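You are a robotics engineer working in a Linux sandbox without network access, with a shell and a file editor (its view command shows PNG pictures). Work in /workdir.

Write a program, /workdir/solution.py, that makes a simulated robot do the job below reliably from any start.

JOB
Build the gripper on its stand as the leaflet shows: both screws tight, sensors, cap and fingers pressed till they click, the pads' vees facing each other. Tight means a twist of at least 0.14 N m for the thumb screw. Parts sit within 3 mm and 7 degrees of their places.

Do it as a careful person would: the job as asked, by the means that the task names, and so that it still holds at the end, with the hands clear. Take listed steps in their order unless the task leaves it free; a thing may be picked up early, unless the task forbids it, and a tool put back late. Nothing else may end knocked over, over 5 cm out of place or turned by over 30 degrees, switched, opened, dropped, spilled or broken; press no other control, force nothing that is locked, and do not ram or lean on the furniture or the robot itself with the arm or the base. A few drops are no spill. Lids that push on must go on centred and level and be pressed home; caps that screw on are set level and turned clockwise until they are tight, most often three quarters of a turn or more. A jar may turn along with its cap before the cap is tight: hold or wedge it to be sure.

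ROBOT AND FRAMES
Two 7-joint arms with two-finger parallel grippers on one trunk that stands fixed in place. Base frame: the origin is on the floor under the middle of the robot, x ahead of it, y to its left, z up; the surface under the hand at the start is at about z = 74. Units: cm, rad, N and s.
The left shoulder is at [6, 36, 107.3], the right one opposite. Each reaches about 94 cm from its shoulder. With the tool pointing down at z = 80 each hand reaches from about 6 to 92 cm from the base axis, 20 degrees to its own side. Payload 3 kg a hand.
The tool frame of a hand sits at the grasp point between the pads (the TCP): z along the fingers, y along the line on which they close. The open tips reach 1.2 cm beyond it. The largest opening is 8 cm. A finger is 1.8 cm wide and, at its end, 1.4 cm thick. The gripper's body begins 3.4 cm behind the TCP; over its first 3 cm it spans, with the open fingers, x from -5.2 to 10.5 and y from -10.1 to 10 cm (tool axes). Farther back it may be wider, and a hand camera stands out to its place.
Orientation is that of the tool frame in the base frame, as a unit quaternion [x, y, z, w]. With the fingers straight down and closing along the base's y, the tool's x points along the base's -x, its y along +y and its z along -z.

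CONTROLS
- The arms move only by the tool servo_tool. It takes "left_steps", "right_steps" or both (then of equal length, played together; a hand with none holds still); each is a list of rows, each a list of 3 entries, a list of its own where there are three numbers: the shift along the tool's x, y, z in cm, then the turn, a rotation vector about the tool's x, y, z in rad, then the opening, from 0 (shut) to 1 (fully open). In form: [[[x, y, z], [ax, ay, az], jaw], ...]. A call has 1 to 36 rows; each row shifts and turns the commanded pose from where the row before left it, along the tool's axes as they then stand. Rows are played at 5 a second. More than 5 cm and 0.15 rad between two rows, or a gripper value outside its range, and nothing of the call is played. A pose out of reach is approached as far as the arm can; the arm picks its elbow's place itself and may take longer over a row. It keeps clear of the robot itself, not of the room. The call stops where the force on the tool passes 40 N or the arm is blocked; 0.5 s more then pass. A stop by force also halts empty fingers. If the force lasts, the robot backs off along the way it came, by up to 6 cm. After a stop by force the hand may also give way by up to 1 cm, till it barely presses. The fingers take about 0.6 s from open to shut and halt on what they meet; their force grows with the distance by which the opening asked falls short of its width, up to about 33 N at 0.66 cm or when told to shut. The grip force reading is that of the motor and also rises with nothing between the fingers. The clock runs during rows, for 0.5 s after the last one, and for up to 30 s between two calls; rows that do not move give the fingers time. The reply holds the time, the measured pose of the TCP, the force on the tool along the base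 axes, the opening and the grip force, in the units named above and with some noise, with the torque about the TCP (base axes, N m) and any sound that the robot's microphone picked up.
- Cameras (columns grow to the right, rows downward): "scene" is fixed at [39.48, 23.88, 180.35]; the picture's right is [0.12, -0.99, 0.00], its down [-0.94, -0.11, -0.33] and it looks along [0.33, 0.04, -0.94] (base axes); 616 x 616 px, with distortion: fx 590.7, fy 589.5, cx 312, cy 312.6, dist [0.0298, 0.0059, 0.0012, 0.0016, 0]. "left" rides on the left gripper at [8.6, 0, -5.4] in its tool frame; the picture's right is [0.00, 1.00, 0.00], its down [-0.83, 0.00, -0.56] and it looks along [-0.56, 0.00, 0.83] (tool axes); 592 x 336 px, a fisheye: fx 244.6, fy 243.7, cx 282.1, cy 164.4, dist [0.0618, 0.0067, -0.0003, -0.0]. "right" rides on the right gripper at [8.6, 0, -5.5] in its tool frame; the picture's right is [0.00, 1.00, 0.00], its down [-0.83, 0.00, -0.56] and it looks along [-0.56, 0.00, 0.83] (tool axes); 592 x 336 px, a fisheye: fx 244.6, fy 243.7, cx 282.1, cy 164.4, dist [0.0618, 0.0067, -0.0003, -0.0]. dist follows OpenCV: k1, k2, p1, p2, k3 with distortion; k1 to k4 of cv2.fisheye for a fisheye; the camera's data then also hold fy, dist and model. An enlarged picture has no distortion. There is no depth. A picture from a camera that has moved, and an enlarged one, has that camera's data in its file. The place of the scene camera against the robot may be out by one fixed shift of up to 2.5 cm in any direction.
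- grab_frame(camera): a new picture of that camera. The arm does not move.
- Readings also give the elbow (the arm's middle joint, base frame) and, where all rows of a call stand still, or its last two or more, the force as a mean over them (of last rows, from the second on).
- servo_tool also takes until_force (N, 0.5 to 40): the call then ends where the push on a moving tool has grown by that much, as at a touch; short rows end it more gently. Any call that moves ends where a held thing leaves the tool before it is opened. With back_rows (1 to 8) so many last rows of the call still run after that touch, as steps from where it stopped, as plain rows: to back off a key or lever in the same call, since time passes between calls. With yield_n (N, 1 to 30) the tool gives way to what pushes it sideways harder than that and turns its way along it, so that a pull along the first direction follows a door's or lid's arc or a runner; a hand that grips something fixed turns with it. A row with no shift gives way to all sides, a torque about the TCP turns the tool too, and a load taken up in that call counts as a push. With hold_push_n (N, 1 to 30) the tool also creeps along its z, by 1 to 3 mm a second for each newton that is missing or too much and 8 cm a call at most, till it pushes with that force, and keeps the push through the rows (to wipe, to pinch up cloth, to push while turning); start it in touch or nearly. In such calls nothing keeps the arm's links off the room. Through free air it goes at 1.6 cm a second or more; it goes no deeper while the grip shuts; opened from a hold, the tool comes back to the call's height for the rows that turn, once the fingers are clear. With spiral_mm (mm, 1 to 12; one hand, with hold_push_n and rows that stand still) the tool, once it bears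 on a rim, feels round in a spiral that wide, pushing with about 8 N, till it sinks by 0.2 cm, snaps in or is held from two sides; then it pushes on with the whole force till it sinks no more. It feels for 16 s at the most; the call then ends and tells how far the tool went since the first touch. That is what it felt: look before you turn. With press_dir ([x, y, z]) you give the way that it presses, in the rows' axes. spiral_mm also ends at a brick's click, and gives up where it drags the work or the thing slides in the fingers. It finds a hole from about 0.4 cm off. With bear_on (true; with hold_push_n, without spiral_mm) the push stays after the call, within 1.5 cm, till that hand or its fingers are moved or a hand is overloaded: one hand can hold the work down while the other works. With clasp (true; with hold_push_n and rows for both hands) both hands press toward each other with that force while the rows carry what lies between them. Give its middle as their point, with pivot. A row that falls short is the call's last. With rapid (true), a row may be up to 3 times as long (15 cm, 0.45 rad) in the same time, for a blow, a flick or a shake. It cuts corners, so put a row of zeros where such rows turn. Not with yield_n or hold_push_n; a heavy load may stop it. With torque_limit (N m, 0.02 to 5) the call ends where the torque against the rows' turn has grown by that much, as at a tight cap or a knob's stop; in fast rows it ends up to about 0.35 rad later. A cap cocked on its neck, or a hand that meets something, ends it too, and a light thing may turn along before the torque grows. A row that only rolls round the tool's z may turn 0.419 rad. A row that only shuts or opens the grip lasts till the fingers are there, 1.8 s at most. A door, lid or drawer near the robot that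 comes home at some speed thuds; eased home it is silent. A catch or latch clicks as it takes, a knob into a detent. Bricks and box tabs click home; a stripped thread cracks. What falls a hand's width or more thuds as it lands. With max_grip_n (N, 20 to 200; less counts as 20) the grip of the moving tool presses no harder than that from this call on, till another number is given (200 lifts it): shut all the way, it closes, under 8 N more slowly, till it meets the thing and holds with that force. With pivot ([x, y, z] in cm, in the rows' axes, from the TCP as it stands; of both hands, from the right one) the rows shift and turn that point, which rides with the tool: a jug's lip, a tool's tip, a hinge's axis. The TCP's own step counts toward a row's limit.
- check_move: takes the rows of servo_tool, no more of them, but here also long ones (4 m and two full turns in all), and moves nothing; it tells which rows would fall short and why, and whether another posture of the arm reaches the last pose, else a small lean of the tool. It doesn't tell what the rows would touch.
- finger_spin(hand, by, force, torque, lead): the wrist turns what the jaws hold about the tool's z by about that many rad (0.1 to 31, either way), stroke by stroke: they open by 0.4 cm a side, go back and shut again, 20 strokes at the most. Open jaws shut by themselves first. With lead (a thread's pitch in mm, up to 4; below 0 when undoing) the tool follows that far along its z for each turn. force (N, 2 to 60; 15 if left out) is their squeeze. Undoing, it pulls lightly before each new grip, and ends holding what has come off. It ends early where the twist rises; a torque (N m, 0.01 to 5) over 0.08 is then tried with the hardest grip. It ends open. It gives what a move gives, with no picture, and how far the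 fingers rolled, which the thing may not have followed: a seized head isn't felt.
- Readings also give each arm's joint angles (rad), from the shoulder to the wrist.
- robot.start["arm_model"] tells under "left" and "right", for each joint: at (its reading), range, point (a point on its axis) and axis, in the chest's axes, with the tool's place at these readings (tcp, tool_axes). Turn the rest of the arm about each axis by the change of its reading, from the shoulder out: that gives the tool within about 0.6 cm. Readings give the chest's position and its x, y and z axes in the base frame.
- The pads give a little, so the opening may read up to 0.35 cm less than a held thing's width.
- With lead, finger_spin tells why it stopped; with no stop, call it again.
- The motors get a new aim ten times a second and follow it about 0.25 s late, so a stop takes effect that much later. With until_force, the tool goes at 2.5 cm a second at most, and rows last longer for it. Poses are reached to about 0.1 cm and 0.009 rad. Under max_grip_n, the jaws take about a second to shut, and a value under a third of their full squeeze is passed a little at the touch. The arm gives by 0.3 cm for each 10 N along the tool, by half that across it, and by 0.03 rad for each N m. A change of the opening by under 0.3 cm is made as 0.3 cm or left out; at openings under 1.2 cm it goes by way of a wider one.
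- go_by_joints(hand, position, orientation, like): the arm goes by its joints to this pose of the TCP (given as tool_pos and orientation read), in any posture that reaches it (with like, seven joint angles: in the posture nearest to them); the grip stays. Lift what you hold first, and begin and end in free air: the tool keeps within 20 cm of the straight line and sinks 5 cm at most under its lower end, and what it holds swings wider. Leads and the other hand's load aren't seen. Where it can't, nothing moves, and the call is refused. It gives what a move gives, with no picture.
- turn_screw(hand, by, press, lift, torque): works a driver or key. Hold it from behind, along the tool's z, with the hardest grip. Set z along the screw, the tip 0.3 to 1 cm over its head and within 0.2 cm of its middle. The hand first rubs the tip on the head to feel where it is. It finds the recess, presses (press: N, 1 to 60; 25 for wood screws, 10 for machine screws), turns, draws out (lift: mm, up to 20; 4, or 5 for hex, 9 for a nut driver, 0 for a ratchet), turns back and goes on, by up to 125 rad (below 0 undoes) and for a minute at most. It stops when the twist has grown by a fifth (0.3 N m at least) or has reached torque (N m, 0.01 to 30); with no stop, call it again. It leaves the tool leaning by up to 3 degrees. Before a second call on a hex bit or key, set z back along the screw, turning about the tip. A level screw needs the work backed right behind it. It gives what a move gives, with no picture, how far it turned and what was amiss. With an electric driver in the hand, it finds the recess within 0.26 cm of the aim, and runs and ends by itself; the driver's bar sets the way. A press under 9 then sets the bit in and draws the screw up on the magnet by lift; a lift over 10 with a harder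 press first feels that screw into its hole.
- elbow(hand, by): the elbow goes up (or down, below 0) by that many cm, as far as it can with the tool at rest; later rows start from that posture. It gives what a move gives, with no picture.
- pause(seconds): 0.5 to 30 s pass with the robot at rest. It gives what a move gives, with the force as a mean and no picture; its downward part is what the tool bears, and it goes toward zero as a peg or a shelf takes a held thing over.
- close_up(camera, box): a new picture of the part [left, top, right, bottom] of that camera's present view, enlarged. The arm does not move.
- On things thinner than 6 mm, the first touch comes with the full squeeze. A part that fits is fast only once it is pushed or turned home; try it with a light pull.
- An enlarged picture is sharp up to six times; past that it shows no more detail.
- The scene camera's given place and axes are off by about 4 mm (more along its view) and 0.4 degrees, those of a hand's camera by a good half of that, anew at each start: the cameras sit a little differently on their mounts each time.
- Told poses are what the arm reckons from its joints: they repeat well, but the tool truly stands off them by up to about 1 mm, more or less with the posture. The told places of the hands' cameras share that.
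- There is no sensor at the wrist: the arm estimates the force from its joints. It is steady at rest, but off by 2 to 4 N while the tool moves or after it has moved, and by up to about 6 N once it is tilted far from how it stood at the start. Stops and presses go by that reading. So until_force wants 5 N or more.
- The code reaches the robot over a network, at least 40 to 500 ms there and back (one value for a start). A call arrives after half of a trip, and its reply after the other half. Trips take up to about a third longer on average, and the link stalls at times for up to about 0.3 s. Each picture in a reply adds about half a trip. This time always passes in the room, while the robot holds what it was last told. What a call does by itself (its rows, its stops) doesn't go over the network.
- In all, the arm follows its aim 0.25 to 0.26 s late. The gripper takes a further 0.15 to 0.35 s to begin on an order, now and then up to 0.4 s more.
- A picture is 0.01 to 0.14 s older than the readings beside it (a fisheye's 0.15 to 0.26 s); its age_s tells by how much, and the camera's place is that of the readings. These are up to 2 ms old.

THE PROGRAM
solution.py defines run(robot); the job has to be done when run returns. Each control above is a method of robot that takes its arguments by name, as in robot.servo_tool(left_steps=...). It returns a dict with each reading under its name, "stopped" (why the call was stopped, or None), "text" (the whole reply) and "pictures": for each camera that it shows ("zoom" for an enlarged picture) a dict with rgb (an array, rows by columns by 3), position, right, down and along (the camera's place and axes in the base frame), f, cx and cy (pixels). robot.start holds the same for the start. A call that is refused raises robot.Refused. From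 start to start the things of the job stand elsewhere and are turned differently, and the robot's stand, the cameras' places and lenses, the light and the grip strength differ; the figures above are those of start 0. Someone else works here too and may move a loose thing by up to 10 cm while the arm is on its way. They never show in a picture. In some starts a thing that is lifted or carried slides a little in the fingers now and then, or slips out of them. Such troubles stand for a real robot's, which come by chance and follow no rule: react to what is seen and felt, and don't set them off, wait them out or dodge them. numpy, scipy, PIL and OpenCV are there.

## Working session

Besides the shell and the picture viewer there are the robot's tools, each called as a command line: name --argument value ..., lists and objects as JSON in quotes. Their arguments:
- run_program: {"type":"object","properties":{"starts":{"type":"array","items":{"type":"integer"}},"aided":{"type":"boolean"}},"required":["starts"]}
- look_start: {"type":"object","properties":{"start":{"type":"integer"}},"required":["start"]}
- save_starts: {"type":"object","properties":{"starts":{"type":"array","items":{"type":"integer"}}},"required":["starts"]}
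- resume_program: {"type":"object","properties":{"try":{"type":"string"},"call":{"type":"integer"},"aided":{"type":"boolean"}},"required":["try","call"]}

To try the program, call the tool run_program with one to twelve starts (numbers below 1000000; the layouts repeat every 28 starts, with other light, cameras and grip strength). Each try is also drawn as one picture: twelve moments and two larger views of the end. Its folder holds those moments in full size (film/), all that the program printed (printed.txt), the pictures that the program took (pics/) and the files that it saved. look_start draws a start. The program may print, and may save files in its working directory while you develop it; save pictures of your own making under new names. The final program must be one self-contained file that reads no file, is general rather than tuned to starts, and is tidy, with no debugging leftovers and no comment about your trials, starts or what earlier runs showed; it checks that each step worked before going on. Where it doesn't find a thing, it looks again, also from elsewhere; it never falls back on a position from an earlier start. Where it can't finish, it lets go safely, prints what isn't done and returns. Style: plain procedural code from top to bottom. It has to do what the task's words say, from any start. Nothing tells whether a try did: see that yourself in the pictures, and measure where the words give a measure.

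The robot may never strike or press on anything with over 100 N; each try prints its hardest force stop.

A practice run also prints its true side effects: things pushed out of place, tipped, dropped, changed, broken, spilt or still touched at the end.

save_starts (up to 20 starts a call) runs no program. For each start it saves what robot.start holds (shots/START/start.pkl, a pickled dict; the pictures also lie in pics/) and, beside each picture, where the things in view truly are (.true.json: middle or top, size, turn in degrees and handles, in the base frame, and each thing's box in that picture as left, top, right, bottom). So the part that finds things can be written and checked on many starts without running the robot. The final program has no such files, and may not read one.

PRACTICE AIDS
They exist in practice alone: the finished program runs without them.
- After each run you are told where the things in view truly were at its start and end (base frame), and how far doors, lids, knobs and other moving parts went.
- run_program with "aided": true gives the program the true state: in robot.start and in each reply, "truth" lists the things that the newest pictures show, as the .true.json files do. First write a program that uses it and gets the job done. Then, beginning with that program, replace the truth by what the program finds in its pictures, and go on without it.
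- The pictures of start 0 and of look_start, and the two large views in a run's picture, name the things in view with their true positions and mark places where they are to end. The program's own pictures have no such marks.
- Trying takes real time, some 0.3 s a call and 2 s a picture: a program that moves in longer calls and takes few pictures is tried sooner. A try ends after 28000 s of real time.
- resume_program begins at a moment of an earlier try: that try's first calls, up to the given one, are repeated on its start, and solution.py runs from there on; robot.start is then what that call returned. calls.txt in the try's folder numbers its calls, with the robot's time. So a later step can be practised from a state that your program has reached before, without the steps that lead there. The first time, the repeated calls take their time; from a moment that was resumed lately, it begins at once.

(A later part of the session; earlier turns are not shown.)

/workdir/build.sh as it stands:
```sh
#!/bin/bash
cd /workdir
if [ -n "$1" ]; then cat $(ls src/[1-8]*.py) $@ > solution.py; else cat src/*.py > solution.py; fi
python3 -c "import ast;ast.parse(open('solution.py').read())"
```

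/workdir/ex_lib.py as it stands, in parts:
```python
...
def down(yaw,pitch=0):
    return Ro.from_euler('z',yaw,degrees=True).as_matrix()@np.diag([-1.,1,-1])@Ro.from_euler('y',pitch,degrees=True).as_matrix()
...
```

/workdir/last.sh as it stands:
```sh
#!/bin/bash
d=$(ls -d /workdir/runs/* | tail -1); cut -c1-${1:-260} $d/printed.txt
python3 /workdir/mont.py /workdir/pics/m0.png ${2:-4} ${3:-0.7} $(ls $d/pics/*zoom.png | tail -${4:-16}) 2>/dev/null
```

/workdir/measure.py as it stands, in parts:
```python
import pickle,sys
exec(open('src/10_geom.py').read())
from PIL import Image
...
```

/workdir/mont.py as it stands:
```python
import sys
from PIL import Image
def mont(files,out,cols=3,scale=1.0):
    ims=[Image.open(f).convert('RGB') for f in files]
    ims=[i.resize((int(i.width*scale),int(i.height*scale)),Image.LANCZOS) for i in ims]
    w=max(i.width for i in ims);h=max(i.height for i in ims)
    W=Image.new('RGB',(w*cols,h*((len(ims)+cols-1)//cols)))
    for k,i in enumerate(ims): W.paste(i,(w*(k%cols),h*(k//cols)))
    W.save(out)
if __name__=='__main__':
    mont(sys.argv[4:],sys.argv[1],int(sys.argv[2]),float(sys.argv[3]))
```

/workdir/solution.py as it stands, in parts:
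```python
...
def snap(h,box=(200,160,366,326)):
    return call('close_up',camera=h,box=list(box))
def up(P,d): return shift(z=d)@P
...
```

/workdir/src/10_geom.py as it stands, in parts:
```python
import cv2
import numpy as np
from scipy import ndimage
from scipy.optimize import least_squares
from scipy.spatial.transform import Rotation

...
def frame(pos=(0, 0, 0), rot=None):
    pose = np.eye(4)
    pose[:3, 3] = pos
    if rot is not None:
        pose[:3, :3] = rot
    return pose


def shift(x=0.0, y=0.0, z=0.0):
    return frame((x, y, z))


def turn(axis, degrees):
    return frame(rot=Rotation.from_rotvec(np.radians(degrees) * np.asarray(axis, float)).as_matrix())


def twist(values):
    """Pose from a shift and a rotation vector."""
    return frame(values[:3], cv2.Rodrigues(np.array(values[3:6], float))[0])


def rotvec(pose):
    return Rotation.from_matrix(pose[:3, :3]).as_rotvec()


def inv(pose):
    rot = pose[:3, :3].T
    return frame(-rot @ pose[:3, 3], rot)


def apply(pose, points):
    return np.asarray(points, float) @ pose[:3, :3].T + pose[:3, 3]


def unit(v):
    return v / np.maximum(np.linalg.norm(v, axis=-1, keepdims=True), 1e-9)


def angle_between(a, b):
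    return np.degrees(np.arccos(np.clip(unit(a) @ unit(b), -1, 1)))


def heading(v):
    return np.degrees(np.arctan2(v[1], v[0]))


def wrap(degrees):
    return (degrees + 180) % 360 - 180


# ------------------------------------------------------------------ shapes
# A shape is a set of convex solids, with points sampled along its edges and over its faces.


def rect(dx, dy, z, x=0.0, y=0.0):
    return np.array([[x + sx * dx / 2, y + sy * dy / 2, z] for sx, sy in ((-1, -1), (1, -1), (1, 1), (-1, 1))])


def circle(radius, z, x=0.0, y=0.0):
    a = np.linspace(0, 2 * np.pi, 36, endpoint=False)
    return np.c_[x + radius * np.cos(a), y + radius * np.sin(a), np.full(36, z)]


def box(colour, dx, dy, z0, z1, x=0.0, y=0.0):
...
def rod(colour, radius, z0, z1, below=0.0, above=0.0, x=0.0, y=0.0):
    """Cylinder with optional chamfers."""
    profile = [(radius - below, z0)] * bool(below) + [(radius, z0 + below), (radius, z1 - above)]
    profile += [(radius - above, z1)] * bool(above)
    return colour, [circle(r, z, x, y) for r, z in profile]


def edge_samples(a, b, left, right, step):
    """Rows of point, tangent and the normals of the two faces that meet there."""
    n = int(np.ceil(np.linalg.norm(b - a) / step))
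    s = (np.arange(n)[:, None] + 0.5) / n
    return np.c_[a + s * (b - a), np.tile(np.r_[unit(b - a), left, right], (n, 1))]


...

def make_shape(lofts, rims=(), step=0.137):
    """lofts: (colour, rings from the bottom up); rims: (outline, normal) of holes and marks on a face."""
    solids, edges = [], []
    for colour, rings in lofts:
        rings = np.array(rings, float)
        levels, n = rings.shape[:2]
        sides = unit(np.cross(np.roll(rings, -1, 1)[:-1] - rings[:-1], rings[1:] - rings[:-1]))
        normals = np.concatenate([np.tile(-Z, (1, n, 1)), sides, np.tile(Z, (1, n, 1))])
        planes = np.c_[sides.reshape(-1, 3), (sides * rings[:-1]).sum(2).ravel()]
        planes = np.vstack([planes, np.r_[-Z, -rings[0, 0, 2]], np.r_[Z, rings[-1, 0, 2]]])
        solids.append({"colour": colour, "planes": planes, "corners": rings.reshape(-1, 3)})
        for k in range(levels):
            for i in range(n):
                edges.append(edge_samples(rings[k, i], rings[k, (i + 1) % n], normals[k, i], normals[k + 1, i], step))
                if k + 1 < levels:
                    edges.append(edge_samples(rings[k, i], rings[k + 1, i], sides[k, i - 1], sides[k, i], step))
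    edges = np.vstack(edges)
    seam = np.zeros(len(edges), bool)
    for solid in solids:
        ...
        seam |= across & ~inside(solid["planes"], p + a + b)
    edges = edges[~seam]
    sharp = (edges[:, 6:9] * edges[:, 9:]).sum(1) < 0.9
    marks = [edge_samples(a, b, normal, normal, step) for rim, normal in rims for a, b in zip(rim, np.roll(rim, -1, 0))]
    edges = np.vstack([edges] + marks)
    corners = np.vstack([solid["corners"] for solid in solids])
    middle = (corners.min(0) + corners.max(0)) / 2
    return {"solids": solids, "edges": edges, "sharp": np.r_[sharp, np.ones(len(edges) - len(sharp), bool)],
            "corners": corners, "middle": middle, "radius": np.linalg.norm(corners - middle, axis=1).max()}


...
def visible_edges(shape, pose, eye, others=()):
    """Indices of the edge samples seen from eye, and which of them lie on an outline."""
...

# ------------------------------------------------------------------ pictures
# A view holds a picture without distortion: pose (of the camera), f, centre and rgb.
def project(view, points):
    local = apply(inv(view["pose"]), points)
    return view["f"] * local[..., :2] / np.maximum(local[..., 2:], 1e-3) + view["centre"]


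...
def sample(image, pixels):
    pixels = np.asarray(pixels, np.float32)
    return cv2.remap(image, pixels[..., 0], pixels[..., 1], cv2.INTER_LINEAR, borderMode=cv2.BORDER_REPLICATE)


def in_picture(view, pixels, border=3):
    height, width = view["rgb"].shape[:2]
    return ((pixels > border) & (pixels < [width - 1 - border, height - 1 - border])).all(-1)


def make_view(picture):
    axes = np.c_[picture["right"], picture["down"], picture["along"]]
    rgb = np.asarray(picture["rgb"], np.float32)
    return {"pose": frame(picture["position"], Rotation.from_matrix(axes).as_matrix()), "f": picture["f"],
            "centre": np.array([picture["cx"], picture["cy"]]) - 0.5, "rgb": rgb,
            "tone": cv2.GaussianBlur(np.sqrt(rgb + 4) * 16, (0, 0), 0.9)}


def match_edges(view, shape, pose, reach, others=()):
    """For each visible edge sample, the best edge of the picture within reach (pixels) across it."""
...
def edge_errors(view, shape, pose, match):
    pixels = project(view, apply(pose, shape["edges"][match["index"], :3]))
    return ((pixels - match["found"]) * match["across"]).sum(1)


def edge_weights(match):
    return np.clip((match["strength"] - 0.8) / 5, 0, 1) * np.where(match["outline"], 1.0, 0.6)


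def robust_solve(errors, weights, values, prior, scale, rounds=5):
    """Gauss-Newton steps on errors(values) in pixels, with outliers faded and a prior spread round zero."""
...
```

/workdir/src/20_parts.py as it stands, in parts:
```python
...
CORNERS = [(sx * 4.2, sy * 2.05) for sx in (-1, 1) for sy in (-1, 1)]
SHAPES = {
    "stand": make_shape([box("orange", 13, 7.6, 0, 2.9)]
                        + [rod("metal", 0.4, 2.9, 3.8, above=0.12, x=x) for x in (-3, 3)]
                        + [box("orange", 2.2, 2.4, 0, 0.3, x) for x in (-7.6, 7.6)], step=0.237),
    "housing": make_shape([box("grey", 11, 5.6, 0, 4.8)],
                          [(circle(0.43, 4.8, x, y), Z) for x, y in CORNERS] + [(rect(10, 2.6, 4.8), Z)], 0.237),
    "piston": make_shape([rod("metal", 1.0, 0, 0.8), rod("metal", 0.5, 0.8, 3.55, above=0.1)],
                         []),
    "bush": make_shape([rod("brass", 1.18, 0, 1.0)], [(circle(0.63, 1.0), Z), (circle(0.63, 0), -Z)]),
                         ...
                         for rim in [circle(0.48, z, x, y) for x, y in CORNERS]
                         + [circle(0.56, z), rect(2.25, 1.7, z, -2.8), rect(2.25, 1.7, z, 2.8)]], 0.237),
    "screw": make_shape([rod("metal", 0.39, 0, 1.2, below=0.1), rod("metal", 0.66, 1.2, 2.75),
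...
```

View /workdir/pics/m0.png

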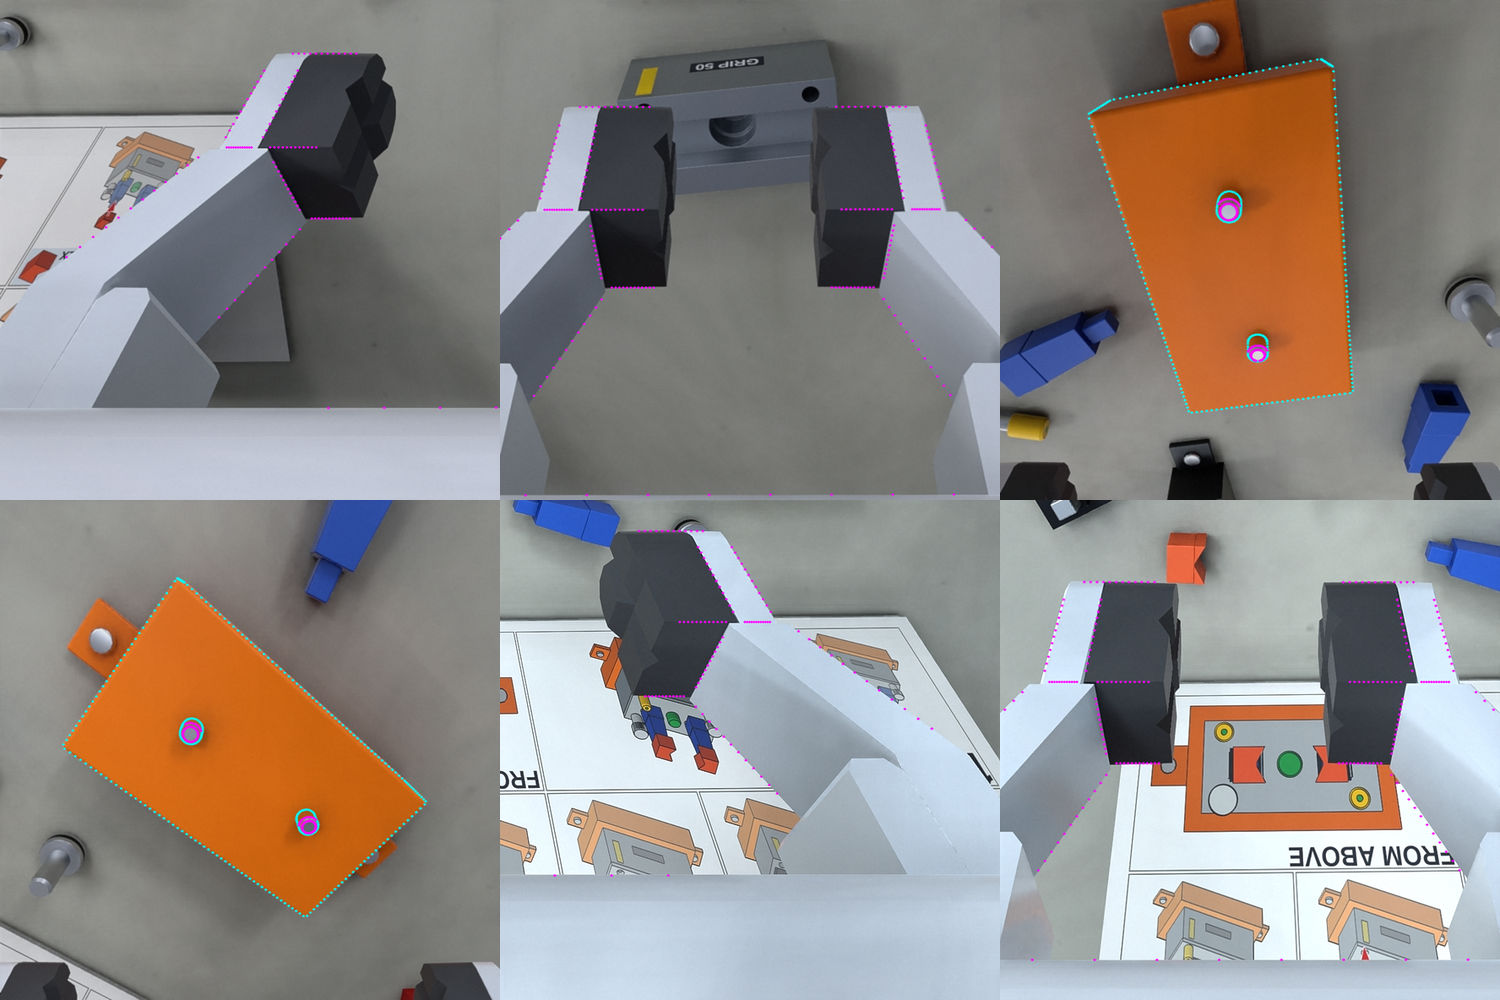

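```bash
cd /workdir && python3 - <<'E'
s=open('src/10_geom.py').read()
s=s.replace('''import cv2
import numpy as np
from scipy import ndimage
from scipy.optimize import least_squares
''','''from functools import lru_cache

import cv2
import numpy as np
from scipy import ndimage
''')
s=s.replace('''def wrap(degrees):
    return (degrees + 180) % 360 - 180
''','''def wrap(degrees):
    return (degrees + 180) % 360 - 180


def about(point, motion):
    """The same motion, centred on a point."""
    return frame(point) @ motion @ frame(-np.asarray(point))


def raised(pose, height):
    return shift(z=height) @ pose


def lean(pose):
    """Degrees by which the fingers of a hand point away from straight down."""
    return angle_between(pose[:3, 2], -Z)
''')
s=s.replace('''def make_shape(lofts, rims=(), step=0.137):
    """lofts: (colour, rings from the bottom up); rims: (outline, normal) of holes and marks on a face."""
    solids, edges = [], []
''','''def skin_samples(rings, step):
    """Points all over the faces of a convex solid."""
    rings = rings[:, ::3] if rings.shape[1] > 12 else rings
    count = int(np.linalg.norm(rings - np.roll(rings, 1, 1), axis=2).max() / step) + 1
    rings = np.concatenate([rings + (np.roll(rings, -1, 1) - rings) * k / count for k in range(count)], 1)
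    rings = [rings[0] * 0 + rings[0].mean(0), *rings, rings[-1] * 0 + rings[-1].mean(0)]
    points = np.vstack([np.linspace(a, b, int(np.linalg.norm(b - a, axis=1).max() / step) + 2).reshape(-1, 3)
                        for a, b in zip(rings, rings[1:])])
    points = points[np.argsort(-np.linalg.norm(points - points.mean(0), axis=1))]
    return points[np.unique(np.round(points / step), axis=0, return_index=True)[1]]


def make_shape(lofts, rims=(), step=0.137):
    """lofts: (colour, rings from the bottom up); rims: (outline, normal) of holes and marks on a face."""
    solids, edges = [], []
''')
s=s.replace('''"corners": rings.reshape(-1, 3)})''','''"corners": rings.reshape(-1, 3),
                       "skin": skin_samples(rings, 2.5 * step)})''')
s=s.replace('''"corners": corners, "middle": middle, "radius": np.linalg.norm(corners - middle, axis=1).max()}''','''"corners": corners, "skin": np.vstack([solid["skin"] for solid in solids]), "middle": middle,
            "size": np.ptp(corners, axis=0), "radius": np.linalg.norm(corners - middle, axis=1).max()}''')
s+='''

def edge_support(view, shape, pose, others=(), within=1.5):
    """Share of the outline that the picture bears out, and the length of outline in view (samples)."""
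    match = match_edges(view, shape, pose, 2 * within, others)
    good = (np.abs(edge_errors(view, shape, pose, match)) < within) * np.clip((match["strength"] - 1) / 2, 0, 1)
    weights = np.where(match["outline"], 1.0, 0.5)
    return (good * weights).sum() / max(weights.sum(), 1), weights.sum()


def fit_pose(views, shape, pose, spread, reaches, others=(), axes=None):
    """Lay a shape's edges on the pictures; spread tells how far it may shift (cm) and turn (rad) along the axes."""
    pivot = frame(apply(pose, shape["middle"]), axes)
    local, values = inv(pivot) @ pose, np.zeros(6)
    for reach in reaches:
        matches = [match_edges(view, shape, pivot @ twist(values) @ local, reach, others) for view in views]

        def errors(v):
            moved = pivot @ twist(v) @ local
            return np.concatenate([edge_errors(view, shape, moved, m) for view, m in zip(views, matches)])

        weights = np.concatenate([edge_weights(m) for m in matches])
        values = robust_solve(errors, weights, values, np.array(spread, float), reach / 3)
    return pivot @ twist(values) @ local


def slide_search(view, shape, pose, offsets, others=(), blur=1.5):
    """How well the picture's edges follow the shape's, for each of the shifts (base frame)."""
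    index, outline = visible_edges(shape, pose, view["pose"][:3, 3], others)
    stride = len(index) // 150 + 1
    edges, weights = shape["edges"][index[::stride]], np.where(outline[::stride], 1.0, 0.5)
    if not len(edges):
        return np.zeros(len(offsets))
    points = apply(pose, edges[:, :3])
    along = unit(project(view, apply(pose, edges[:, :3] + 0.01 * edges[:, 3:6])) - project(view, points))
    pixels = project(view, points + offsets[:, None])
    flow = sample(edge_flow(view, blur), pixels)
    agree = flow[..., 0] * (along[:, 1] ** 2 - along[:, 0] ** 2) - flow[..., 1] * 2 * along[:, 0] * along[:, 1]
    return (agree * in_picture(view, pixels)) @ weights / weights.sum()


def edge_flow(view, blur):
    """Edge direction at each pixel as a vector at twice the gradient's angle, of length 1 on a clear edge."""
    if ("flow", blur) not in view:
        dx, dy = (cv2.Sobel(view["tone"], cv2.CV_32F, a, 1 - a) / 8 for a in (1, 0))
        flow = cv2.GaussianBlur(np.dstack([(dx * dx - dy * dy).sum(2), 2 * (dx * dy).sum(2)]), (0, 0), blur)
        view["flow", blur] = flow / (np.linalg.norm(flow, axis=2, keepdims=True) + 12 / blur)
    return view["flow", blur]


def grid(*axes):
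    return np.stack(np.meshgrid(*axes, indexing="ij"), -1).reshape(-1, len(axes)).astype(float)
'''
open('src/10_geom.py','w').write(s)
s=open('src/20_parts.py').read()
s=s.replace('''box("orange", 13, 7.6, 0, 2.9)]''','''box("orange", 12.98, 7.57, 0, 3.0)]''').replace('0.4, 2.9, 3.8, above','0.4, 3.0, 3.9, above')
s=s.replace('''make_shape([box("grey", 11, 5.6, 0, 4.8)],
                          [(circle(0.43, 4.8, x, y), Z) for x, y in CORNERS] + [(rect(10, 2.6, 4.8), Z)], 0.237),''','''make_shape([box("grey", 11, 5.6, 0, 3.4)]
                          + [box("grey", 11, 1.5, 3.4, 4.8, y=y) for y in (-2.05, 2.05)]
                          + [box("grey", 0.5, 2.6, 3.4, 4.8, x=x) for x in (-5.25, 5.25)],
                          [(circle(0.43, 4.8, x, y), Z) for x, y in CORNERS], 0.187),''')
s=s.replace('''rod("metal", 0.5, 0.8, 3.55, above=0.1)],
                         []),''','''rod("metal", 0.5, 0.8, 3.58, above=0.1)]),''')
s=s.replace('''rect(2.25, 1.7, z, 2.8)]], 0.237)''','''rect(2.25, 1.7, z, 2.8)]], 0.187)''')
open('src/20_parts.py','w').write(s)
E
cat > src/30_motion.py <<'E'


# ------------------------------------------------------------------ the arms

HANDS = ("left", "right")
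SIDE = {"left": 1, "right": -1}
DOWN = frame(rot=np.diag([-1.0, 1.0, -1.0]))
UPPER_ARM, FOREARM, WRIST_OFFSET, HAND_LENGTH = 32.66, 39.28, 8.8, 21.04
TIP = 1.15  # the fingertips lie this far beyond the TCP
world = {"things": []}
arms = {hand: {"held": None} for hand in HANDS}


class Setback(Exception):
    """A step did not work out."""


def call(name, **arguments):
    """Use a control and keep the readings that it gives."""
    reply = getattr(world["robot"], name)(**arguments)
    keep_readings(reply)
    return reply


def keep_readings(reply):
    for hand, arm in arms.items():
        if hand + "_tool_pos" in reply:
            arm["pose"] = frame(reply[hand + "_tool_pos"], Rotation.from_quat(reply[hand + "_orientation"]).as_matrix())
            arm["force"] = np.array(reply[hand + "_ft_force"])
            arm["width"] = reply[hand + "_gripper_width"]
            arm["joints"] = np.array(reply[hand + "_joint angles"])


def tool_pose(pos, yaw, pitch=0.0):
    """Fingers down; at yaw 0 the camera is on the robot's side, and a positive pitch raises it."""
    return frame(pos) @ turn(Z, yaw) @ DOWN @ turn(Y, pitch)


def posture(hand, pose):
    """Wrist, last joint's angle (degrees) and a measure of ease (below 0: not to be used) with the elbow up."""
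    shoulder, axis = arms[hand]["shoulder"], pose[:3, 2]
    flange = pose[:3, 3] - HAND_LENGTH * axis
    outward = forearm = unit((flange - shoulder) * [1, 1, 0])
    for _ in range(3):
        out = unit(forearm - forearm @ axis * axis)
        wrist = flange - WRIST_OFFSET * out
        span = np.linalg.norm(wrist - shoulder)
        ahead = (wrist - shoulder) / span
        dip = np.arccos(min((FOREARM ** 2 + span ** 2 - UPPER_ARM ** 2) / (2 * FOREARM * span), 1)) + 0.21
        forearm = np.cos(dip) * ahead + np.sin(dip) * unit(ahead * ahead[2] - Z)
    last = wrap(SIDE[hand] * np.degrees(np.arctan2(-out @ pose[:3, 1], -out @ pose[:3, 0])) + 45) - 45
    ease = min((UPPER_ARM + FOREARM - 0.25 - span) / 2, (span - 30) / 5, (last + 200) / 12, (110 - last) / 12,
               (angle_between(forearm, axis) - 20) / 12, (100 - angle_between(out, outward)) / 12)
    return wrist, last, ease


@lru_cache(None)
def hand_shape(width):
    """The hand in its tool frame, with some room to spare round all but the fingers."""
    lofts = []
    for s in (-1, 1):
        lofts.append(box("black", 1.76, 1.43, -0.65, TIP, y=s * (width / 2 + 0.715)))
        lofts.append(("grey", [rect(2.1, 1.2, -2.1, y=s * (width / 2 + 2.0)),
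                               rect(1.8, 0.8, -0.65, y=s * (width / 2 + 1.2))]))
        lofts.append(box("grey", 2.1, 2.3, -3.4, -2.1, y=s * (width / 2 + 1.55)))
    lofts += [("grey", [rect(5.4, 21.2, -6), rect(4.2, 21.0, -3.1)]), box("grey", 6.4, 21.2, -11, -6),
              box("black", 3.5, 4.0, -11, -5.1, x=-3.85), box("black", 5.2, 4.2, -9, -3.9, x=9.1),
              box("black", 8.0, 4.2, -11, -6.5, x=6), box("grey", 11, 11, -27, -10.4)]
    shape = make_shape(lofts, step=5)
    shape["planes"] = np.array([solid["planes"] for solid in shape["solids"]])
    return shape


def obstacles(without=()):
    """Points all over the things on the table."""
    return np.vstack([apply(thing["pose"], thing["shape"]["skin"]) for thing in world["things"]
                      if not any(thing is other for other in without)])


def clearance(hand, pose, width, points, load=None):
    """Least gap (up to 3 cm) from the hand, and from a load (shape, pose in the tool frame), to points and table."""
    shape, wrist = hand_shape(round(width, 1)), posture(hand, pose)[0]
    gaps = [3.0, apply(pose, shape["corners"])[:, 2].min() - world["table"], wrist[2] - 8 - world["table"],
            np.sqrt(((points - wrist) ** 2).sum(1).min()) - 8]
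    local = apply(inv(pose), points)
    local = local[(np.abs(local - shape["middle"]) < shape["size"] / 2 + 3).all(1)]
    if len(local):
        planes = shape["planes"].reshape(-1, 4)
        gaps.append((planes[:, :3] @ local.T - planes[:, 3:]).reshape(-1, 6, len(local)).max(1).min())
    if load:
        part, place = load[0], pose @ load[1]
        gaps.append((np.abs(apply(inv(place), points) - part["middle"]) - part["size"] / 2).max(1).min())
        gaps.append(apply(place, part["corners"])[:, 2].min() - world["table"])
    return min(gaps)


def rows_through(start, poses, opening, step=4.0, swing=0.14):
    rows = []
    for goal in poses:
        change = rotvec(inv(start) @ goal)
        way = goal[:3, 3] - start[:3, 3]
        n = int(max(1, np.ceil(np.linalg.norm(way) / step), np.ceil(np.linalg.norm(change) / swing)))
        for k in range(n):
            axes = start[:3, :3] @ Rotation.from_rotvec(change * k / n).as_matrix()
            rows.append([(axes.T @ way / n).tolist(), (change / n).tolist(), float(np.clip(opening / 8, 0, 1))])
        start = goal
    return rows


def move(hand, poses, opening=None, step=4.0, rest=0, **options):
    """Move through the poses; returns the last reply."""
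    arm = arms[hand]
    if opening is not None:
        arm["opening"] = opening
    rows = rows_through(arm["aim"], poses + poses[-1:] * rest, arm["opening"], step)
    for k in range(0, len(rows), 36):
        reply = call("servo_tool", **{hand + "_steps": rows[k:k + 36]}, **options)
        if reply["stopped"]:
            break
    off = inv(poses[-1]) @ arm["pose"]
    arrived = np.linalg.norm(off[:3, 3]) < 0.6 and np.linalg.norm(rotvec(off)) < 0.05
    arm["aim"] = poses[-1] if arrived and not reply["stopped"] and "hold_push_n" not in options else arm["pose"]
    return reply


def grip(hand, opening, rest=0, **options):
    return move(hand, [arms[hand]["aim"]], opening, rest=rest, **options)


def coordinates(hand, pose, last):
    """Position, tilt vector and yaw of a pose, the yaw unwound to suit the last joint's angle."""
    tilt = unit(np.cross(-Z, pose[:3, 2])) * np.radians(lean(pose))
    yaw = heading(-Rotation.from_rotvec(-tilt).apply(pose[:3, 0]))
    expected = SIDE[hand] * last + heading(pose[:3, 3] - arms[hand]["shoulder"])
    return np.r_[pose[:3, 3], tilt[:2], expected + wrap(yaw - expected)]


def path_through(stations):
    poses = []
    for a, b in zip(stations, stations[1:]):
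        swing = np.linalg.norm(b[3:5] - a[3:5]) + np.radians(abs(b[5] - a[5]))
        count = int(np.ceil(max(np.linalg.norm(b[:3] - a[:3]) / 3.5, swing / 0.13) - 1e-3))
        for c in np.linspace(a, b, count + 1)[1:]:
            poses.append(twist(np.r_[c[:5], 0]) @ tool_pose((0, 0, 0), c[5]))
    return poses


def find_path(hand, goal, width):
    """The lowest free way to the goal: up, across (if need be upright and nearer to the robot) and down."""
    arm = arms[hand]
    held = arm["held"]
    points, load = obstacles([held]), held and (held["shape"], arm["in_hand"])
    start = coordinates(hand, arm["aim"], np.degrees(arm["joints"][6]))
    end = coordinates(hand, goal, posture(hand, goal)[1])
    need = min(1.2, *[clearance(hand, pose, width, points, load) - 0.1 for pose in (arm["aim"], goal)])
    least_ease = min(0, posture(hand, arm["aim"])[2]) - 0.1
    for back, height in [(0, 0), (0, 8), (0, 12), (0, 16), (8, 12), (8, 20), (0, 22), (18, 20), (18, 30)]:
        tops = [np.r_[c[:2], max(c[2], world["table"] + height), c[3:]] for c in (start, end)]
        turns = [np.r_[c[:3] - back * unit((c[:3] - arm["shoulder"]) * [1, 1, 0]), 0, 0, c[5]] for c in tops]
        poses = path_through([start, tops[0]] + turns * bool(back) + [tops[1], end])
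        if all(posture(hand, pose)[2] > least_ease and clearance(hand, pose, width, points, load) > need
               for pose in poses[len(poses) // 2:] + poses[:len(poses) // 2]):
            return poses + [goal]
    raise Setback("no free way for the %s hand" % hand)


def travel(hand, goal, opening=None):
    """Go to a pose through free air."""
    arm = arms[hand]
    width = arm["width"] if opening is None else max(opening, arm["width"])
    reply = move(hand, find_path(hand, goal, width), opening, rest=1)
    if not reply["stopped"] and arm["aim"] is not goal and np.linalg.norm(arm["pose"][:3, 3] - goal[:3, 3]) < 3:
        reply = move(hand, [goal], rest=2)
    if arm["aim"] is not goal:
        raise Setback("the %s hand did not get through (%s)" % (hand, reply["stopped"]))


def park(hand):
    place = tool_pose(arms[hand]["shoulder"] * [1, 1, 0] + [34, SIDE[hand] * 14, world["table"] + 28], 0)
    if np.linalg.norm(arms[hand]["pose"][:3, 3] - place[:3, 3]) > 2:
        travel(hand, place)


def take_turn(hand):
    """Get the other hand out of the way."""
    park(HANDS[1 - HANDS.index(hand)])
E
cat > src/40_camera.py <<'E'


# ------------------------------------------------------------------ the hand cameras

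CAMERA = frame((8.6, 0, -5.45), np.array([[0, -0.829, -0.559], [1, 0, 0], [0, -0.559, 0.829]]))
FINGER_LINES = np.array([
    [[0.88, 0.935, -0.554], [0.88, 0.933, 0.6]], [[0.88, 1.424, -0.554], [0.88, 1.417, 0.6]],
    [[0.695, 0.25, 1.01], [0.695, 1.3, 1.01]], [[-0.88, 0.15, -0.654], [-0.88, 0.75, -0.654]],
    [[0.91, 1.571, -0.754], [0.98, 2.405, -2.1]], [[-0.88, 0.806, -0.754], [-1.044, 1.518, -1.9]],
    [[-0.7, 0.835, -0.654], [0.6, 0.835, -0.654]], [[0.88, 1.0, -0.654], [0.88, 1.35, -0.654]],
    [[0.88, 0.15, -0.654], [0.88, 0.8, -0.654]]])
BODY_LINE = np.array([[1.424, -3, -3.533], [1.424, 3, -3.533]])


def picture(hand, box):
    """An enlarged view, with the camera's place corrected."""
    arm = arms[hand]
    view = make_view(call("close_up", camera=hand, box=[int(v) for v in box])["pictures"]["zoom"])
    view["pose"] = view["pose"] @ arm["mount"]
    view["hand"] = [(hand_shape(round(arm["width"], 1)), arm["pose"])]
    return view


def picture_of(hand, point, radius):
    """An enlarged view of a ball round a point."""
    lens = arms[hand]["lens"]
    ray = apply(inv(arms[hand]["pose"] @ CAMERA), point)
    off = np.arctan2(np.hypot(ray[0], ray[1]), ray[2])
    middle = np.array([lens["cx"], lens["cy"]]) + lens["f"] * off * (1 + 0.06 * off ** 2) * unit(ray[:2])
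    limits = np.array(lens["rgb"].shape[1::-1])
    half = np.clip(lens["f"] * np.arctan(radius / np.linalg.norm(ray)), 50, limits[1] / 2)
    middle = np.clip(middle, half, limits - half)
    return picture(hand, np.r_[middle - half, middle + half])


def finger_marks(width):
    lines = [line * [1, s, 1] + [0, s * width / 2, 0] for line in FINGER_LINES for s in (-1, 1)] + [BODY_LINE]
    edges = np.vstack([edge_samples(a, b, X, X, np.linalg.norm(b - a) / 11.9) for a, b in lines])
    return {"solids": [], "edges": edges, "sharp": np.ones(len(edges), bool), "middle": np.zeros(3), "radius": 0}


def calibrate(hand):
    """Find how the camera really sits on its mount from where it sees the fingers."""
    arm = arms[hand]
    arm["mount"], shots = np.eye(4), []
    for width, boxes in ((2, [(205, 185, 355, 335)]), (8, [(105, 205, 235, 335), (335, 205, 465, 335)])):
        grip(hand, width, rest=3)
        for box in boxes:
            view = picture(hand, box)
            shots.append((dict(view, pose=inv(arm["pose"]) @ view["pose"]), finger_marks(width)))
    told, still = shots[0][0]["pose"], np.eye(4)
    offsets = grid(np.arange(-0.7, 0.71, 0.05), np.arange(-0.7, 0.71, 0.05), np.arange(-1.4, 1.41, 0.1))
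    scores = sum(slide_search(view, marks, still, -offsets @ told[:3, :3].T, blur=3) for view, marks in shots)
    values = np.r_[offsets[np.argmax(scores)], 0, 0, 0]

    def seen(v):
        return [(dict(view, pose=told @ twist(v)), marks, still) for view, marks in shots]

    for reach in (8, 6, 4, 3, 3):
        matches = [match_edges(*shot, reach) for shot in seen(values)]
        values = robust_solve(lambda v: np.concatenate([edge_errors(*s, m) for s, m in zip(seen(v), matches)]),
                              np.concatenate([edge_weights(m) for m in matches]), values,
                              np.array([0.2, 0.2, 0.4, 0.003, 0.003, 0.003]), reach / 3)
    arm["mount"] = twist(values)
    return np.mean([edge_support(*shot)[0] for shot in seen(values)])


def viewpoint(hand, point, distance, yaw, pitch):
    """Pose from which the point lies in the middle of the picture's part that the fingers leave free."""
    pose = tool_pose((0, 0, 0), yaw, pitch)
    return frame(point - apply(pose @ CAMERA, distance * np.array([0, -0.2, 0.98]))) @ pose
E
cat > ex_common.py <<'E'


import pickle,time
def begin(robot):
    world['robot']=robot; keep_readings(robot.start); world['table']=74.0
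    for h,a in arms.items():
        a['aim']=a['pose']; a['opening']=8 if a['width']>7 else 0; a['mount']=np.eye(4)
        a['shoulder']=np.array([6,36*SIDE[h],107.3])
STD=('t:','left_tool','left_ori','left_ft','left_wr','left_gr','left_joint ','left_elb','right_tool','right_ori','right_ft','right_wr','right_gr','right_joint ','right_elb','chest','left joints','right joints')
def extra(r): return [l.replace('the force on the tool changed by as much as was asked','FORCE').split('; the commanded')[0] for l in r['text'].split('\n') if not l.startswith(STD) and 'mean force' not in l]
def say(tag,h,r):
    a=arms[h]
    print(tag,np.round(a['pose'][:3,3],2),'F',a['force'],'w',a['width'],r.get(h+'_gripper_force'),extra(r))
def truth():
    return call('grab_frame',camera='scene')['truth']
def tru(name):
    print('   TRUTH',[(t['centre'],t['yaw'],t['tilt']) for t in truth() if name in t['name']])
E
cat > ex.py <<'E'
def run(robot):
    begin(robot); D={'survey':[]}
    world['things']=[{'shape':SHAPES['stand'],'pose':shift(72,25,74)@turn(Z,-90)}]
    for h in HANDS:
        arms[h]['lens']=robot.start['pictures'][h]; park(h)
    for h in HANDS:
        for y in (48,30,12) if h=='left' else(-42,-24,-6):
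            p=np.array([70,y,74.]); 
            travel(h,viewpoint(h,p,42,heading(p-arms[h]['shoulder'])*0-SIDE[h]*90,22),8)
            if abs(y)>40: print(h,calibrate(h),np.round(arms[h]['mount'][:3,3],2))
            D['survey'].append(picture(h,(170,0,395,225)))
        travel(h,tool_pose([55,SIDE[h]*25,108],0,0)); D[h]=picture(h,(114,0,450,336))
        park(h)
    for k in D:
        for v in D[k] if k=='survey' else [D[k]]: del v['hand'],v['tone']; v['rgb']=v['rgb'].astype(np.uint8)
    pickle.dump(D,open('D.pkl','wb'))
    for h,x,y in (('left',72,25),('left',77,0),('right',72,20),('right',77,0)):
      for yaw in range(-180,180,45):
        P=tool_pose([x,y,92],yaw,70); w,last,e=posture(h,P)
        if e<0: print(h,x,y,yaw,'no',round(last),round(e,1)); continue
        try: travel(h,P)
        except Setback as s: print(s)
        print(h,x,y,yaw,round(last),round(e,1),np.round(np.degrees(arms[h]['joints'])),np.round(w))
      park(h)
E
./build.sh ex_common.py ex.py; python3 -c "
exec(open('solution.py').read())
print({k:(len(s['skin']),len(s['edges'])) for k,s in SHAPES.items()})"
```

```text
{'stand': (992, 1118), 'housing': (1810, 912), 'piston': (164, 1260), 'bush': (138, 504), 'wedge': (254, 230), 'jaw': (416, 430), 'cover': (650, 912), 'screw': (202, 1476), 'cap': (120, 720), 'sensor': (144, 1368), 'finger': (462, 496), 'pad': (224, 188)}
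```

run_program --starts '[0]'

```text
start 0: the program crashed; ended at 46 s after 25 calls; force stops 0; side effects: none; picture: runs/012_start0/film.png
truly, at the start (base frame, cm): gripper housing middle [81.6, 56.0, 76.4], turned -125.0 degrees; steel piston middle [78.2, 12.5, 75.8], turned 32.0 degrees; brass bush middle [71.6, 36.9, 74.5], turned -73.0 degrees; red wedge middle [81.0, 19.4, 74.6], turned 98.0 degrees; base jaw middle [74.3, 6.9, 75.6], turned -61.0 degrees; orange vee pad middle [59.2, -7.1, 74.9], turned 48.0 degrees; base jaw middle [81.9, -2.9, 75.6], turned 73.0 degrees; orange vee pad middle [55.9, -13.7, 74.9], turned -59.0 degrees; cover plate middle [65.5, 51.6, 74.2], turned -71.0 degrees; blue finger middle [60.1, 13.1, 74.9], turned -140.0 degrees; blue finger middle [73.3, -14.1, 74.9], turned -70.0 degrees; thumb screw middle [80.4, 38.2, 74.7], turned 122.0 degrees; yellow sensor middle [57.5, 27.2, 74.6], turned 30.0 degrees; thumb screw middle [64.5, 18.2, 74.8], turned -64.0 degrees; yellow sensor middle [80.4, 6.8, 74.6], turned 68.0 degrees; grease cap middle [66.7, -11.0, 77.0], turned -90.0 degrees
truly, at the end (base frame, cm): gripper housing middle [81.6, 56.0, 76.4], turned -125.0 degrees; steel piston middle [78.2, 12.5, 75.8], turned 32.0 degrees; brass bush middle [71.6, 36.9, 74.5], turned -73.0 degrees; red wedge middle [81.0, 19.4, 74.6], turned 98.0 degrees; base jaw middle [74.3, 6.9, 75.6], turned -61.0 degrees; orange vee pad middle [59.2, -7.1, 74.9], turned 48.0 degrees; base jaw middle [81.9, -2.9, 75.6], turned 73.0 degrees; orange vee pad middle [55.9, -13.7, 74.9], turned -59.0 degrees; cover plate middle [65.5, 51.6, 74.2], turned -71.0 degrees; blue finger middle [60.1, 13.1,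 74.9], turned -140.0 degrees; blue finger middle [73.3, -14.1, 74.9], turned -70.0 degrees; thumb screw middle [80.4, 38.2, 74.7], turned 122.0 degrees; yellow sensor middle [57.5, 27.2, 74.6], turned 30.0 degrees; thumb screw middle [64.5, 18.2, 74.8], turned -64.0 degrees; yellow sensor middle [80.4, 6.8, 74.6], turned 68.0 degrees; grease cap middle [66.7, -11.0, 77.0], turned -90.0 degrees
left 0.6998530086932494 [0.13 0.11 0.05]
right 0.7498014621681431 [ 0.11 -0.03  0.03]
Traceback (most recent call last):
  File "solution.py", line 640, in run
    travel(h,viewpoint(h,p,42,heading(p-arms[h]['shoulder'])*0-SIDE[h]*90,22),8)
    ~~~~~~^^^^^^^^^^^^^^^^^^^^^^^^^^^^^^^^^^^^^^^^^^^^^^^^^^^^^^^^^^^^^^^^^^^^^^
  File "solution.py", line 528, in travel
    reply = move(hand, find_path(hand, goal, width), opening, rest=1)
                       ~~~~~~~~~^^^^^^^^^^^^^^^^^^^
  File "solution.py", line 521, in find_path
    raise Setback("no free way for the %s hand" % hand)
<run_path>.Setback: no free way for the right hand
```

```bash
cd /workdir && cat > off.py <<'E'
import glob,pickle,json,sys,time
exec(''.join(open(f).read() for f in sorted(glob.glob('src/[1-8]*.py'))))
from PIL import Image
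world['table']=74.
for h,a in arms.items(): a['shoulder']=np.array([6,36*SIDE[h],107.3])
np.set_printoptions(precision=2,suppress=True,linewidth=170)
def draw(view,items,scale=1,others=()):
    im=np.ascontiguousarray(view['rgb'].clip(0,255).astype(np.uint8))
    if scale!=1: im=cv2.resize(im,None,fx=scale,fy=scale,interpolation=cv2.INTER_CUBIC)
    for shape,pose in items:
        idx,o=visible_edges(shape,pose,view['pose'][:3,3],[i for i in items if i[1] is not pose]+list(others))
        for p,oo in zip(project(view,apply(pose,shape['edges'][idx,:3])),o):
            p=(p+.5)*scale-.5
            if abs(p).max()<5000: cv2.circle(im,(int(p[0]*16),int(p[1]*16)),12,(0,255,255) if oo else (255,0,255),-1,cv2.LINE_AA,4)
    return im
def tile(ims,cols,s,out='pics/m0.png'):
    W=Image.new('RGB',(s*cols,s*((len(ims)+cols-1)//cols)))
    for i,im in enumerate(ims):
        W.paste(Image.fromarray(im.clip(0,255).astype(np.uint8)).resize((s,s),Image.LANCZOS),(s*(i%cols),s*(i//cols)))
    W.save(out)
def revive(v):
    v=dict(v); v['rgb']=v['rgb'].astype(np.float32); v['tone']=cv2.GaussianBlur(np.sqrt(v['rgb']+4)*16,(0,0),0.9); v.setdefault('hand',[]); return v
def truth(n): return json.load(open('shots/%d/pics/000_scene.true.json'%n))['things']
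E
cat > v.py <<'E'
from off import *
for y in(50,30,10,0):
    print(y,[(yaw,round(float(posture('left',viewpoint('left',np.array([70,y,74.]),42,yaw,22))[2]),1)) for yaw in range(-210,120,30)])
for n in range(28):
    c=[t for t in truth(n) if 'cap' in t['name']]
    print(n,np.array(c[0]['centre'][:2])+[5.3,36] if c else None,len(truth(n)),end='; ')
E
python3 v.py
```

```text
50 [(-210, -0.6), (-180, -0.0), (-150, 1.3), (-120, 2.5), (-90, 4.0), (-60, 2.9), (-30, 0.2), (0, -1.3), (30, -1.1), (60, 0.6), (90, 3.5)]
30 [(-210, -1.6), (-180, 1.1), (-150, 1.9), (-120, 3.3), (-90, 4.8), (-60, 1.8), (-30, -0.3), (0, -0.8), (30, 0.3), (60, 2.8), (90, 2.8)]
10 [(-210, 0.6), (-180, 1.6), (-150, 2.9), (-120, 4.2), (-90, 0.8), (-60, -1.8), (-30, -3.1), (0, -2.7), (30, -0.7), (60, 2.4), (90, 1.4)]
0 [(-210, 1.4), (-180, 2.0), (-150, 3.5), (-120, 1.4), (-90, -1.9), (-60, -4.3), (-30, -5.2), (0, -4.4), (30, -2.1), (60, 1.2), (90, 0.7)]
0 [72. 25.] 16; 1 [77. 15.] 16; 2 [77. 15.] 16; 3 [72. 10.] 16; 4 [72. 20.] 16; 5 [72. 15.] 16; 6 [72.  5.] 16; 7 [72. 20.] 16; 8 [72. 10.] 16; 9 [72. 15.] 16; 10 [77.  5.] 16; 11 [72.  5.] 16; 12 [72.  5.] 16; 13 [72. -5.] 16; 14 [72. 20.] 16; 15 [72. 20.] 16; 16 [77.  0.] 16; 17 [77. 15.] 16; 18 [72. 10.] 16; 19 [72. 20.] 16; 20 [72. 15.] 16; 21 [72.  5.] 16; 22 [72. -5.] 16; 23 [72. 15.] 16; 24 [72. 25.] 16; 25 [72.  5.] 16; 26 [77. 15.] 16; 27 [72. -5.] 16; 
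```

```bash
cd /workdir && sed -i "s/heading(p-arms\[h\]\['shoulder'\])\*0-SIDE\[h\]\*90/-SIDE[h]*135/" ex.py && ./build.sh ex_common.py ex.py
```

```text
(no output)
```

run_program --starts '[0]'

```text
start 0: the program crashed; ended at 117 s after 40 calls; force stops 0; side effects: none; picture: runs/013_start0/film.png
truly, at the start (base frame, cm): gripper housing middle [81.6, 56.0, 76.4], turned -125.0 degrees; steel piston middle [78.2, 12.5, 75.8], turned 32.0 degrees; brass bush middle [71.6, 36.9, 74.5], turned -73.0 degrees; red wedge middle [81.0, 19.4, 74.6], turned 98.0 degrees; base jaw middle [74.3, 6.9, 75.6], turned -61.0 degrees; orange vee pad middle [59.2, -7.1, 74.9], turned 48.0 degrees; base jaw middle [81.9, -2.9, 75.6], turned 73.0 degrees; orange vee pad middle [55.9, -13.7, 74.9], turned -59.0 degrees; cover plate middle [65.5, 51.6, 74.2], turned -71.0 degrees; blue finger middle [60.1, 13.1, 74.9], turned -140.0 degrees; blue finger middle [73.3, -14.1, 74.9], turned -70.0 degrees; thumb screw middle [80.4, 38.2, 74.7], turned 122.0 degrees; yellow sensor middle [57.5, 27.2, 74.6], turned 30.0 degrees; thumb screw middle [64.5, 18.2, 74.8], turned -64.0 degrees; yellow sensor middle [80.4, 6.8, 74.6], turned 68.0 degrees; grease cap middle [66.7, -11.0, 77.0], turned -90.0 degrees
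truly, at the end (base frame, cm): gripper housing middle [81.6, 56.0, 76.4], turned -125.0 degrees; steel piston middle [78.2, 12.5, 75.8], turned 32.0 degrees; brass bush middle [71.6, 36.9, 74.5], turned -73.0 degrees; red wedge middle [81.0, 19.4, 74.6], turned 98.0 degrees; base jaw middle [74.3, 6.9, 75.6], turned -61.0 degrees; orange vee pad middle [59.2, -7.1, 74.9], turned 48.0 degrees; base jaw middle [81.9, -2.9, 75.6], turned 73.0 degrees; orange vee pad middle [55.9, -13.7, 74.9], turned -59.0 degrees; cover plate middle [65.5, 51.6, 74.2], turned -71.0 degrees; blue finger middle [60.1, 13.1, 74.9], turned -140.0 degrees; blue finger middle [73.3, -14.1, 74.9], turned -70.0 degrees; thumb screw middle [80.4, 38.2, 74.7], turned 122.0 degrees; yellow sensor middle [57.5, 27.2, 74.6], turned 30.0 degrees; thumb screw middle [64.5, 18.2, 74.8], turned -64.0 degrees; yellow sensor middle [80.4, 6.8, 74.6], turned 68.0 degrees; grease cap middle [66.7, -11.0, 77.0], turned -90.0 degrees
left 0.7440014950361492 [0.15 0.09 0.05]
right 0.7365990056151205 [ 0.08 -0.01  0.02]
left 72 25 -180 no -13 -0.5
left 72 25 -135 -44 3.3 [ 25.  30.  -4. 111. -94.  58. -41.] [ 55.  17. 105.]
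left 72 25 -90 -49 2.8 [ 27.  52.  -2.  74. -57.  96. -48.] [ 65.   7. 105.]
left 72 25 -45 no -39 -3.8
left 72 25 0 no 12 -5.8
left 72 25 45 no 52 -1.2
left 72 25 90 48 5.0 [-22.  42.  20.  95.  61.  72.  49.] [ 65.  43. 105.]
left 72 25 135 37 2.1 [-23.  29.  28. 116. 115.  37.  28.] [ 56.  34. 106.]
no free way for the left hand
left 77 0 -180 -48 1.1 [-36. -29.  14. 155.   8.  54. -29.] [ 59.   7. 105.]
left 77 0 -135 -63 1.7 [  20.   64.   36.   63. -104.   90.  -61.] [ 58.  -7. 103.]
left 77 0 -90 no -59 -5.9
left 77 0 -45 no -23 -11.7
left 77 0 0 no 32 -11.0
left 77 0 45 no 63 -4.4
left 77 0 90 60 2.9 [-26.  83.  72.  78.  -1.  39.  89.] [ 69.  18. 103.]
left 77 0 135 40 0.6 [-21.  78.  69.  98.  11. -26.  99.] [ 61.   8. 106.]
Traceback (most recent call last):
  File "solution.py", line 655, in run
    park(h)
    ~~~~^^^
  File "solution.py", line 538, in park
    travel(hand, place)
    ~~~~~~^^^^^^^^^^^^^
  File "solution.py", line 528, in travel
    reply = move(hand, find_path(hand, goal, width), opening, rest=1)
                       ~~~~~~~~~^^^^^^^^^^^^^^^^^^^
  File "solution.py", line 521, in find_path
    raise Setback("no free way for the %s hand" % hand)
<run_path>.Setback: no free way for the left hand
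```

```bash
cd /workdir && ./last.sh 200 4 0.7 16
```

```text
left 0.7440014950361492 [0.15 0.09 0.05]
right 0.7365990056151205 [ 0.08 -0.01  0.02]
left 72 25 -180 no -13 -0.5
left 72 25 -135 -44 3.3 [ 25.  30.  -4. 111. -94.  58. -41.] [ 55.  17. 105.]
left 72 25 -90 -49 2.8 [ 27.  52.  -2.  74. -57.  96. -48.] [ 65.   7. 105.]
left 72 25 -45 no -39 -3.8
left 72 25 0 no 12 -5.8
left 72 25 45 no 52 -1.2
left 72 25 90 48 5.0 [-22.  42.  20.  95.  61.  72.  49.] [ 65.  43. 105.]
left 72 25 135 37 2.1 [-23.  29.  28. 116. 115.  37.  28.] [ 56.  34. 106.]
no free way for the left hand
left 77 0 -180 -48 1.1 [-36. -29.  14. 155.   8.  54. -29.] [ 59.   7. 105.]
left 77 0 -135 -63 1.7 [  20.   64.   36.   63. -104.   90.  -61.] [ 58.  -7. 103.]
left 77 0 -90 no -59 -5.9
left 77 0 -45 no -23 -11.7
left 77 0 0 no 32 -11.0
left 77 0 45 no 63 -4.4
left 77 0 90 60 2.9 [-26.  83.  72.  78.  -1.  39.  89.] [ 69.  18. 103.]
left 77 0 135 40 0.6 [-21.  78.  69.  98.  11. -26.  99.] [ 61.   8. 106.]
Traceback (most recent call last):
  File "solution.py", line 655, in run
    park(h)
    ~~~~^^^
  File "solution.py", line 538, in park
    travel(hand, place)
    ~~~~~~^^^^^^^^^^^^^
  File "solution.py", line 528, in travel
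    reply = move(hand, find_path(hand, goal, width), opening, rest=1)
                       ~~~~~~~~~^^^^^^^^^^^^^^^^^^^
  File "solution.py", line 521, in find_path
    raise Setback("no free way for the %s hand" % hand)
<run_path>.Setback: no free way for the left hand
```

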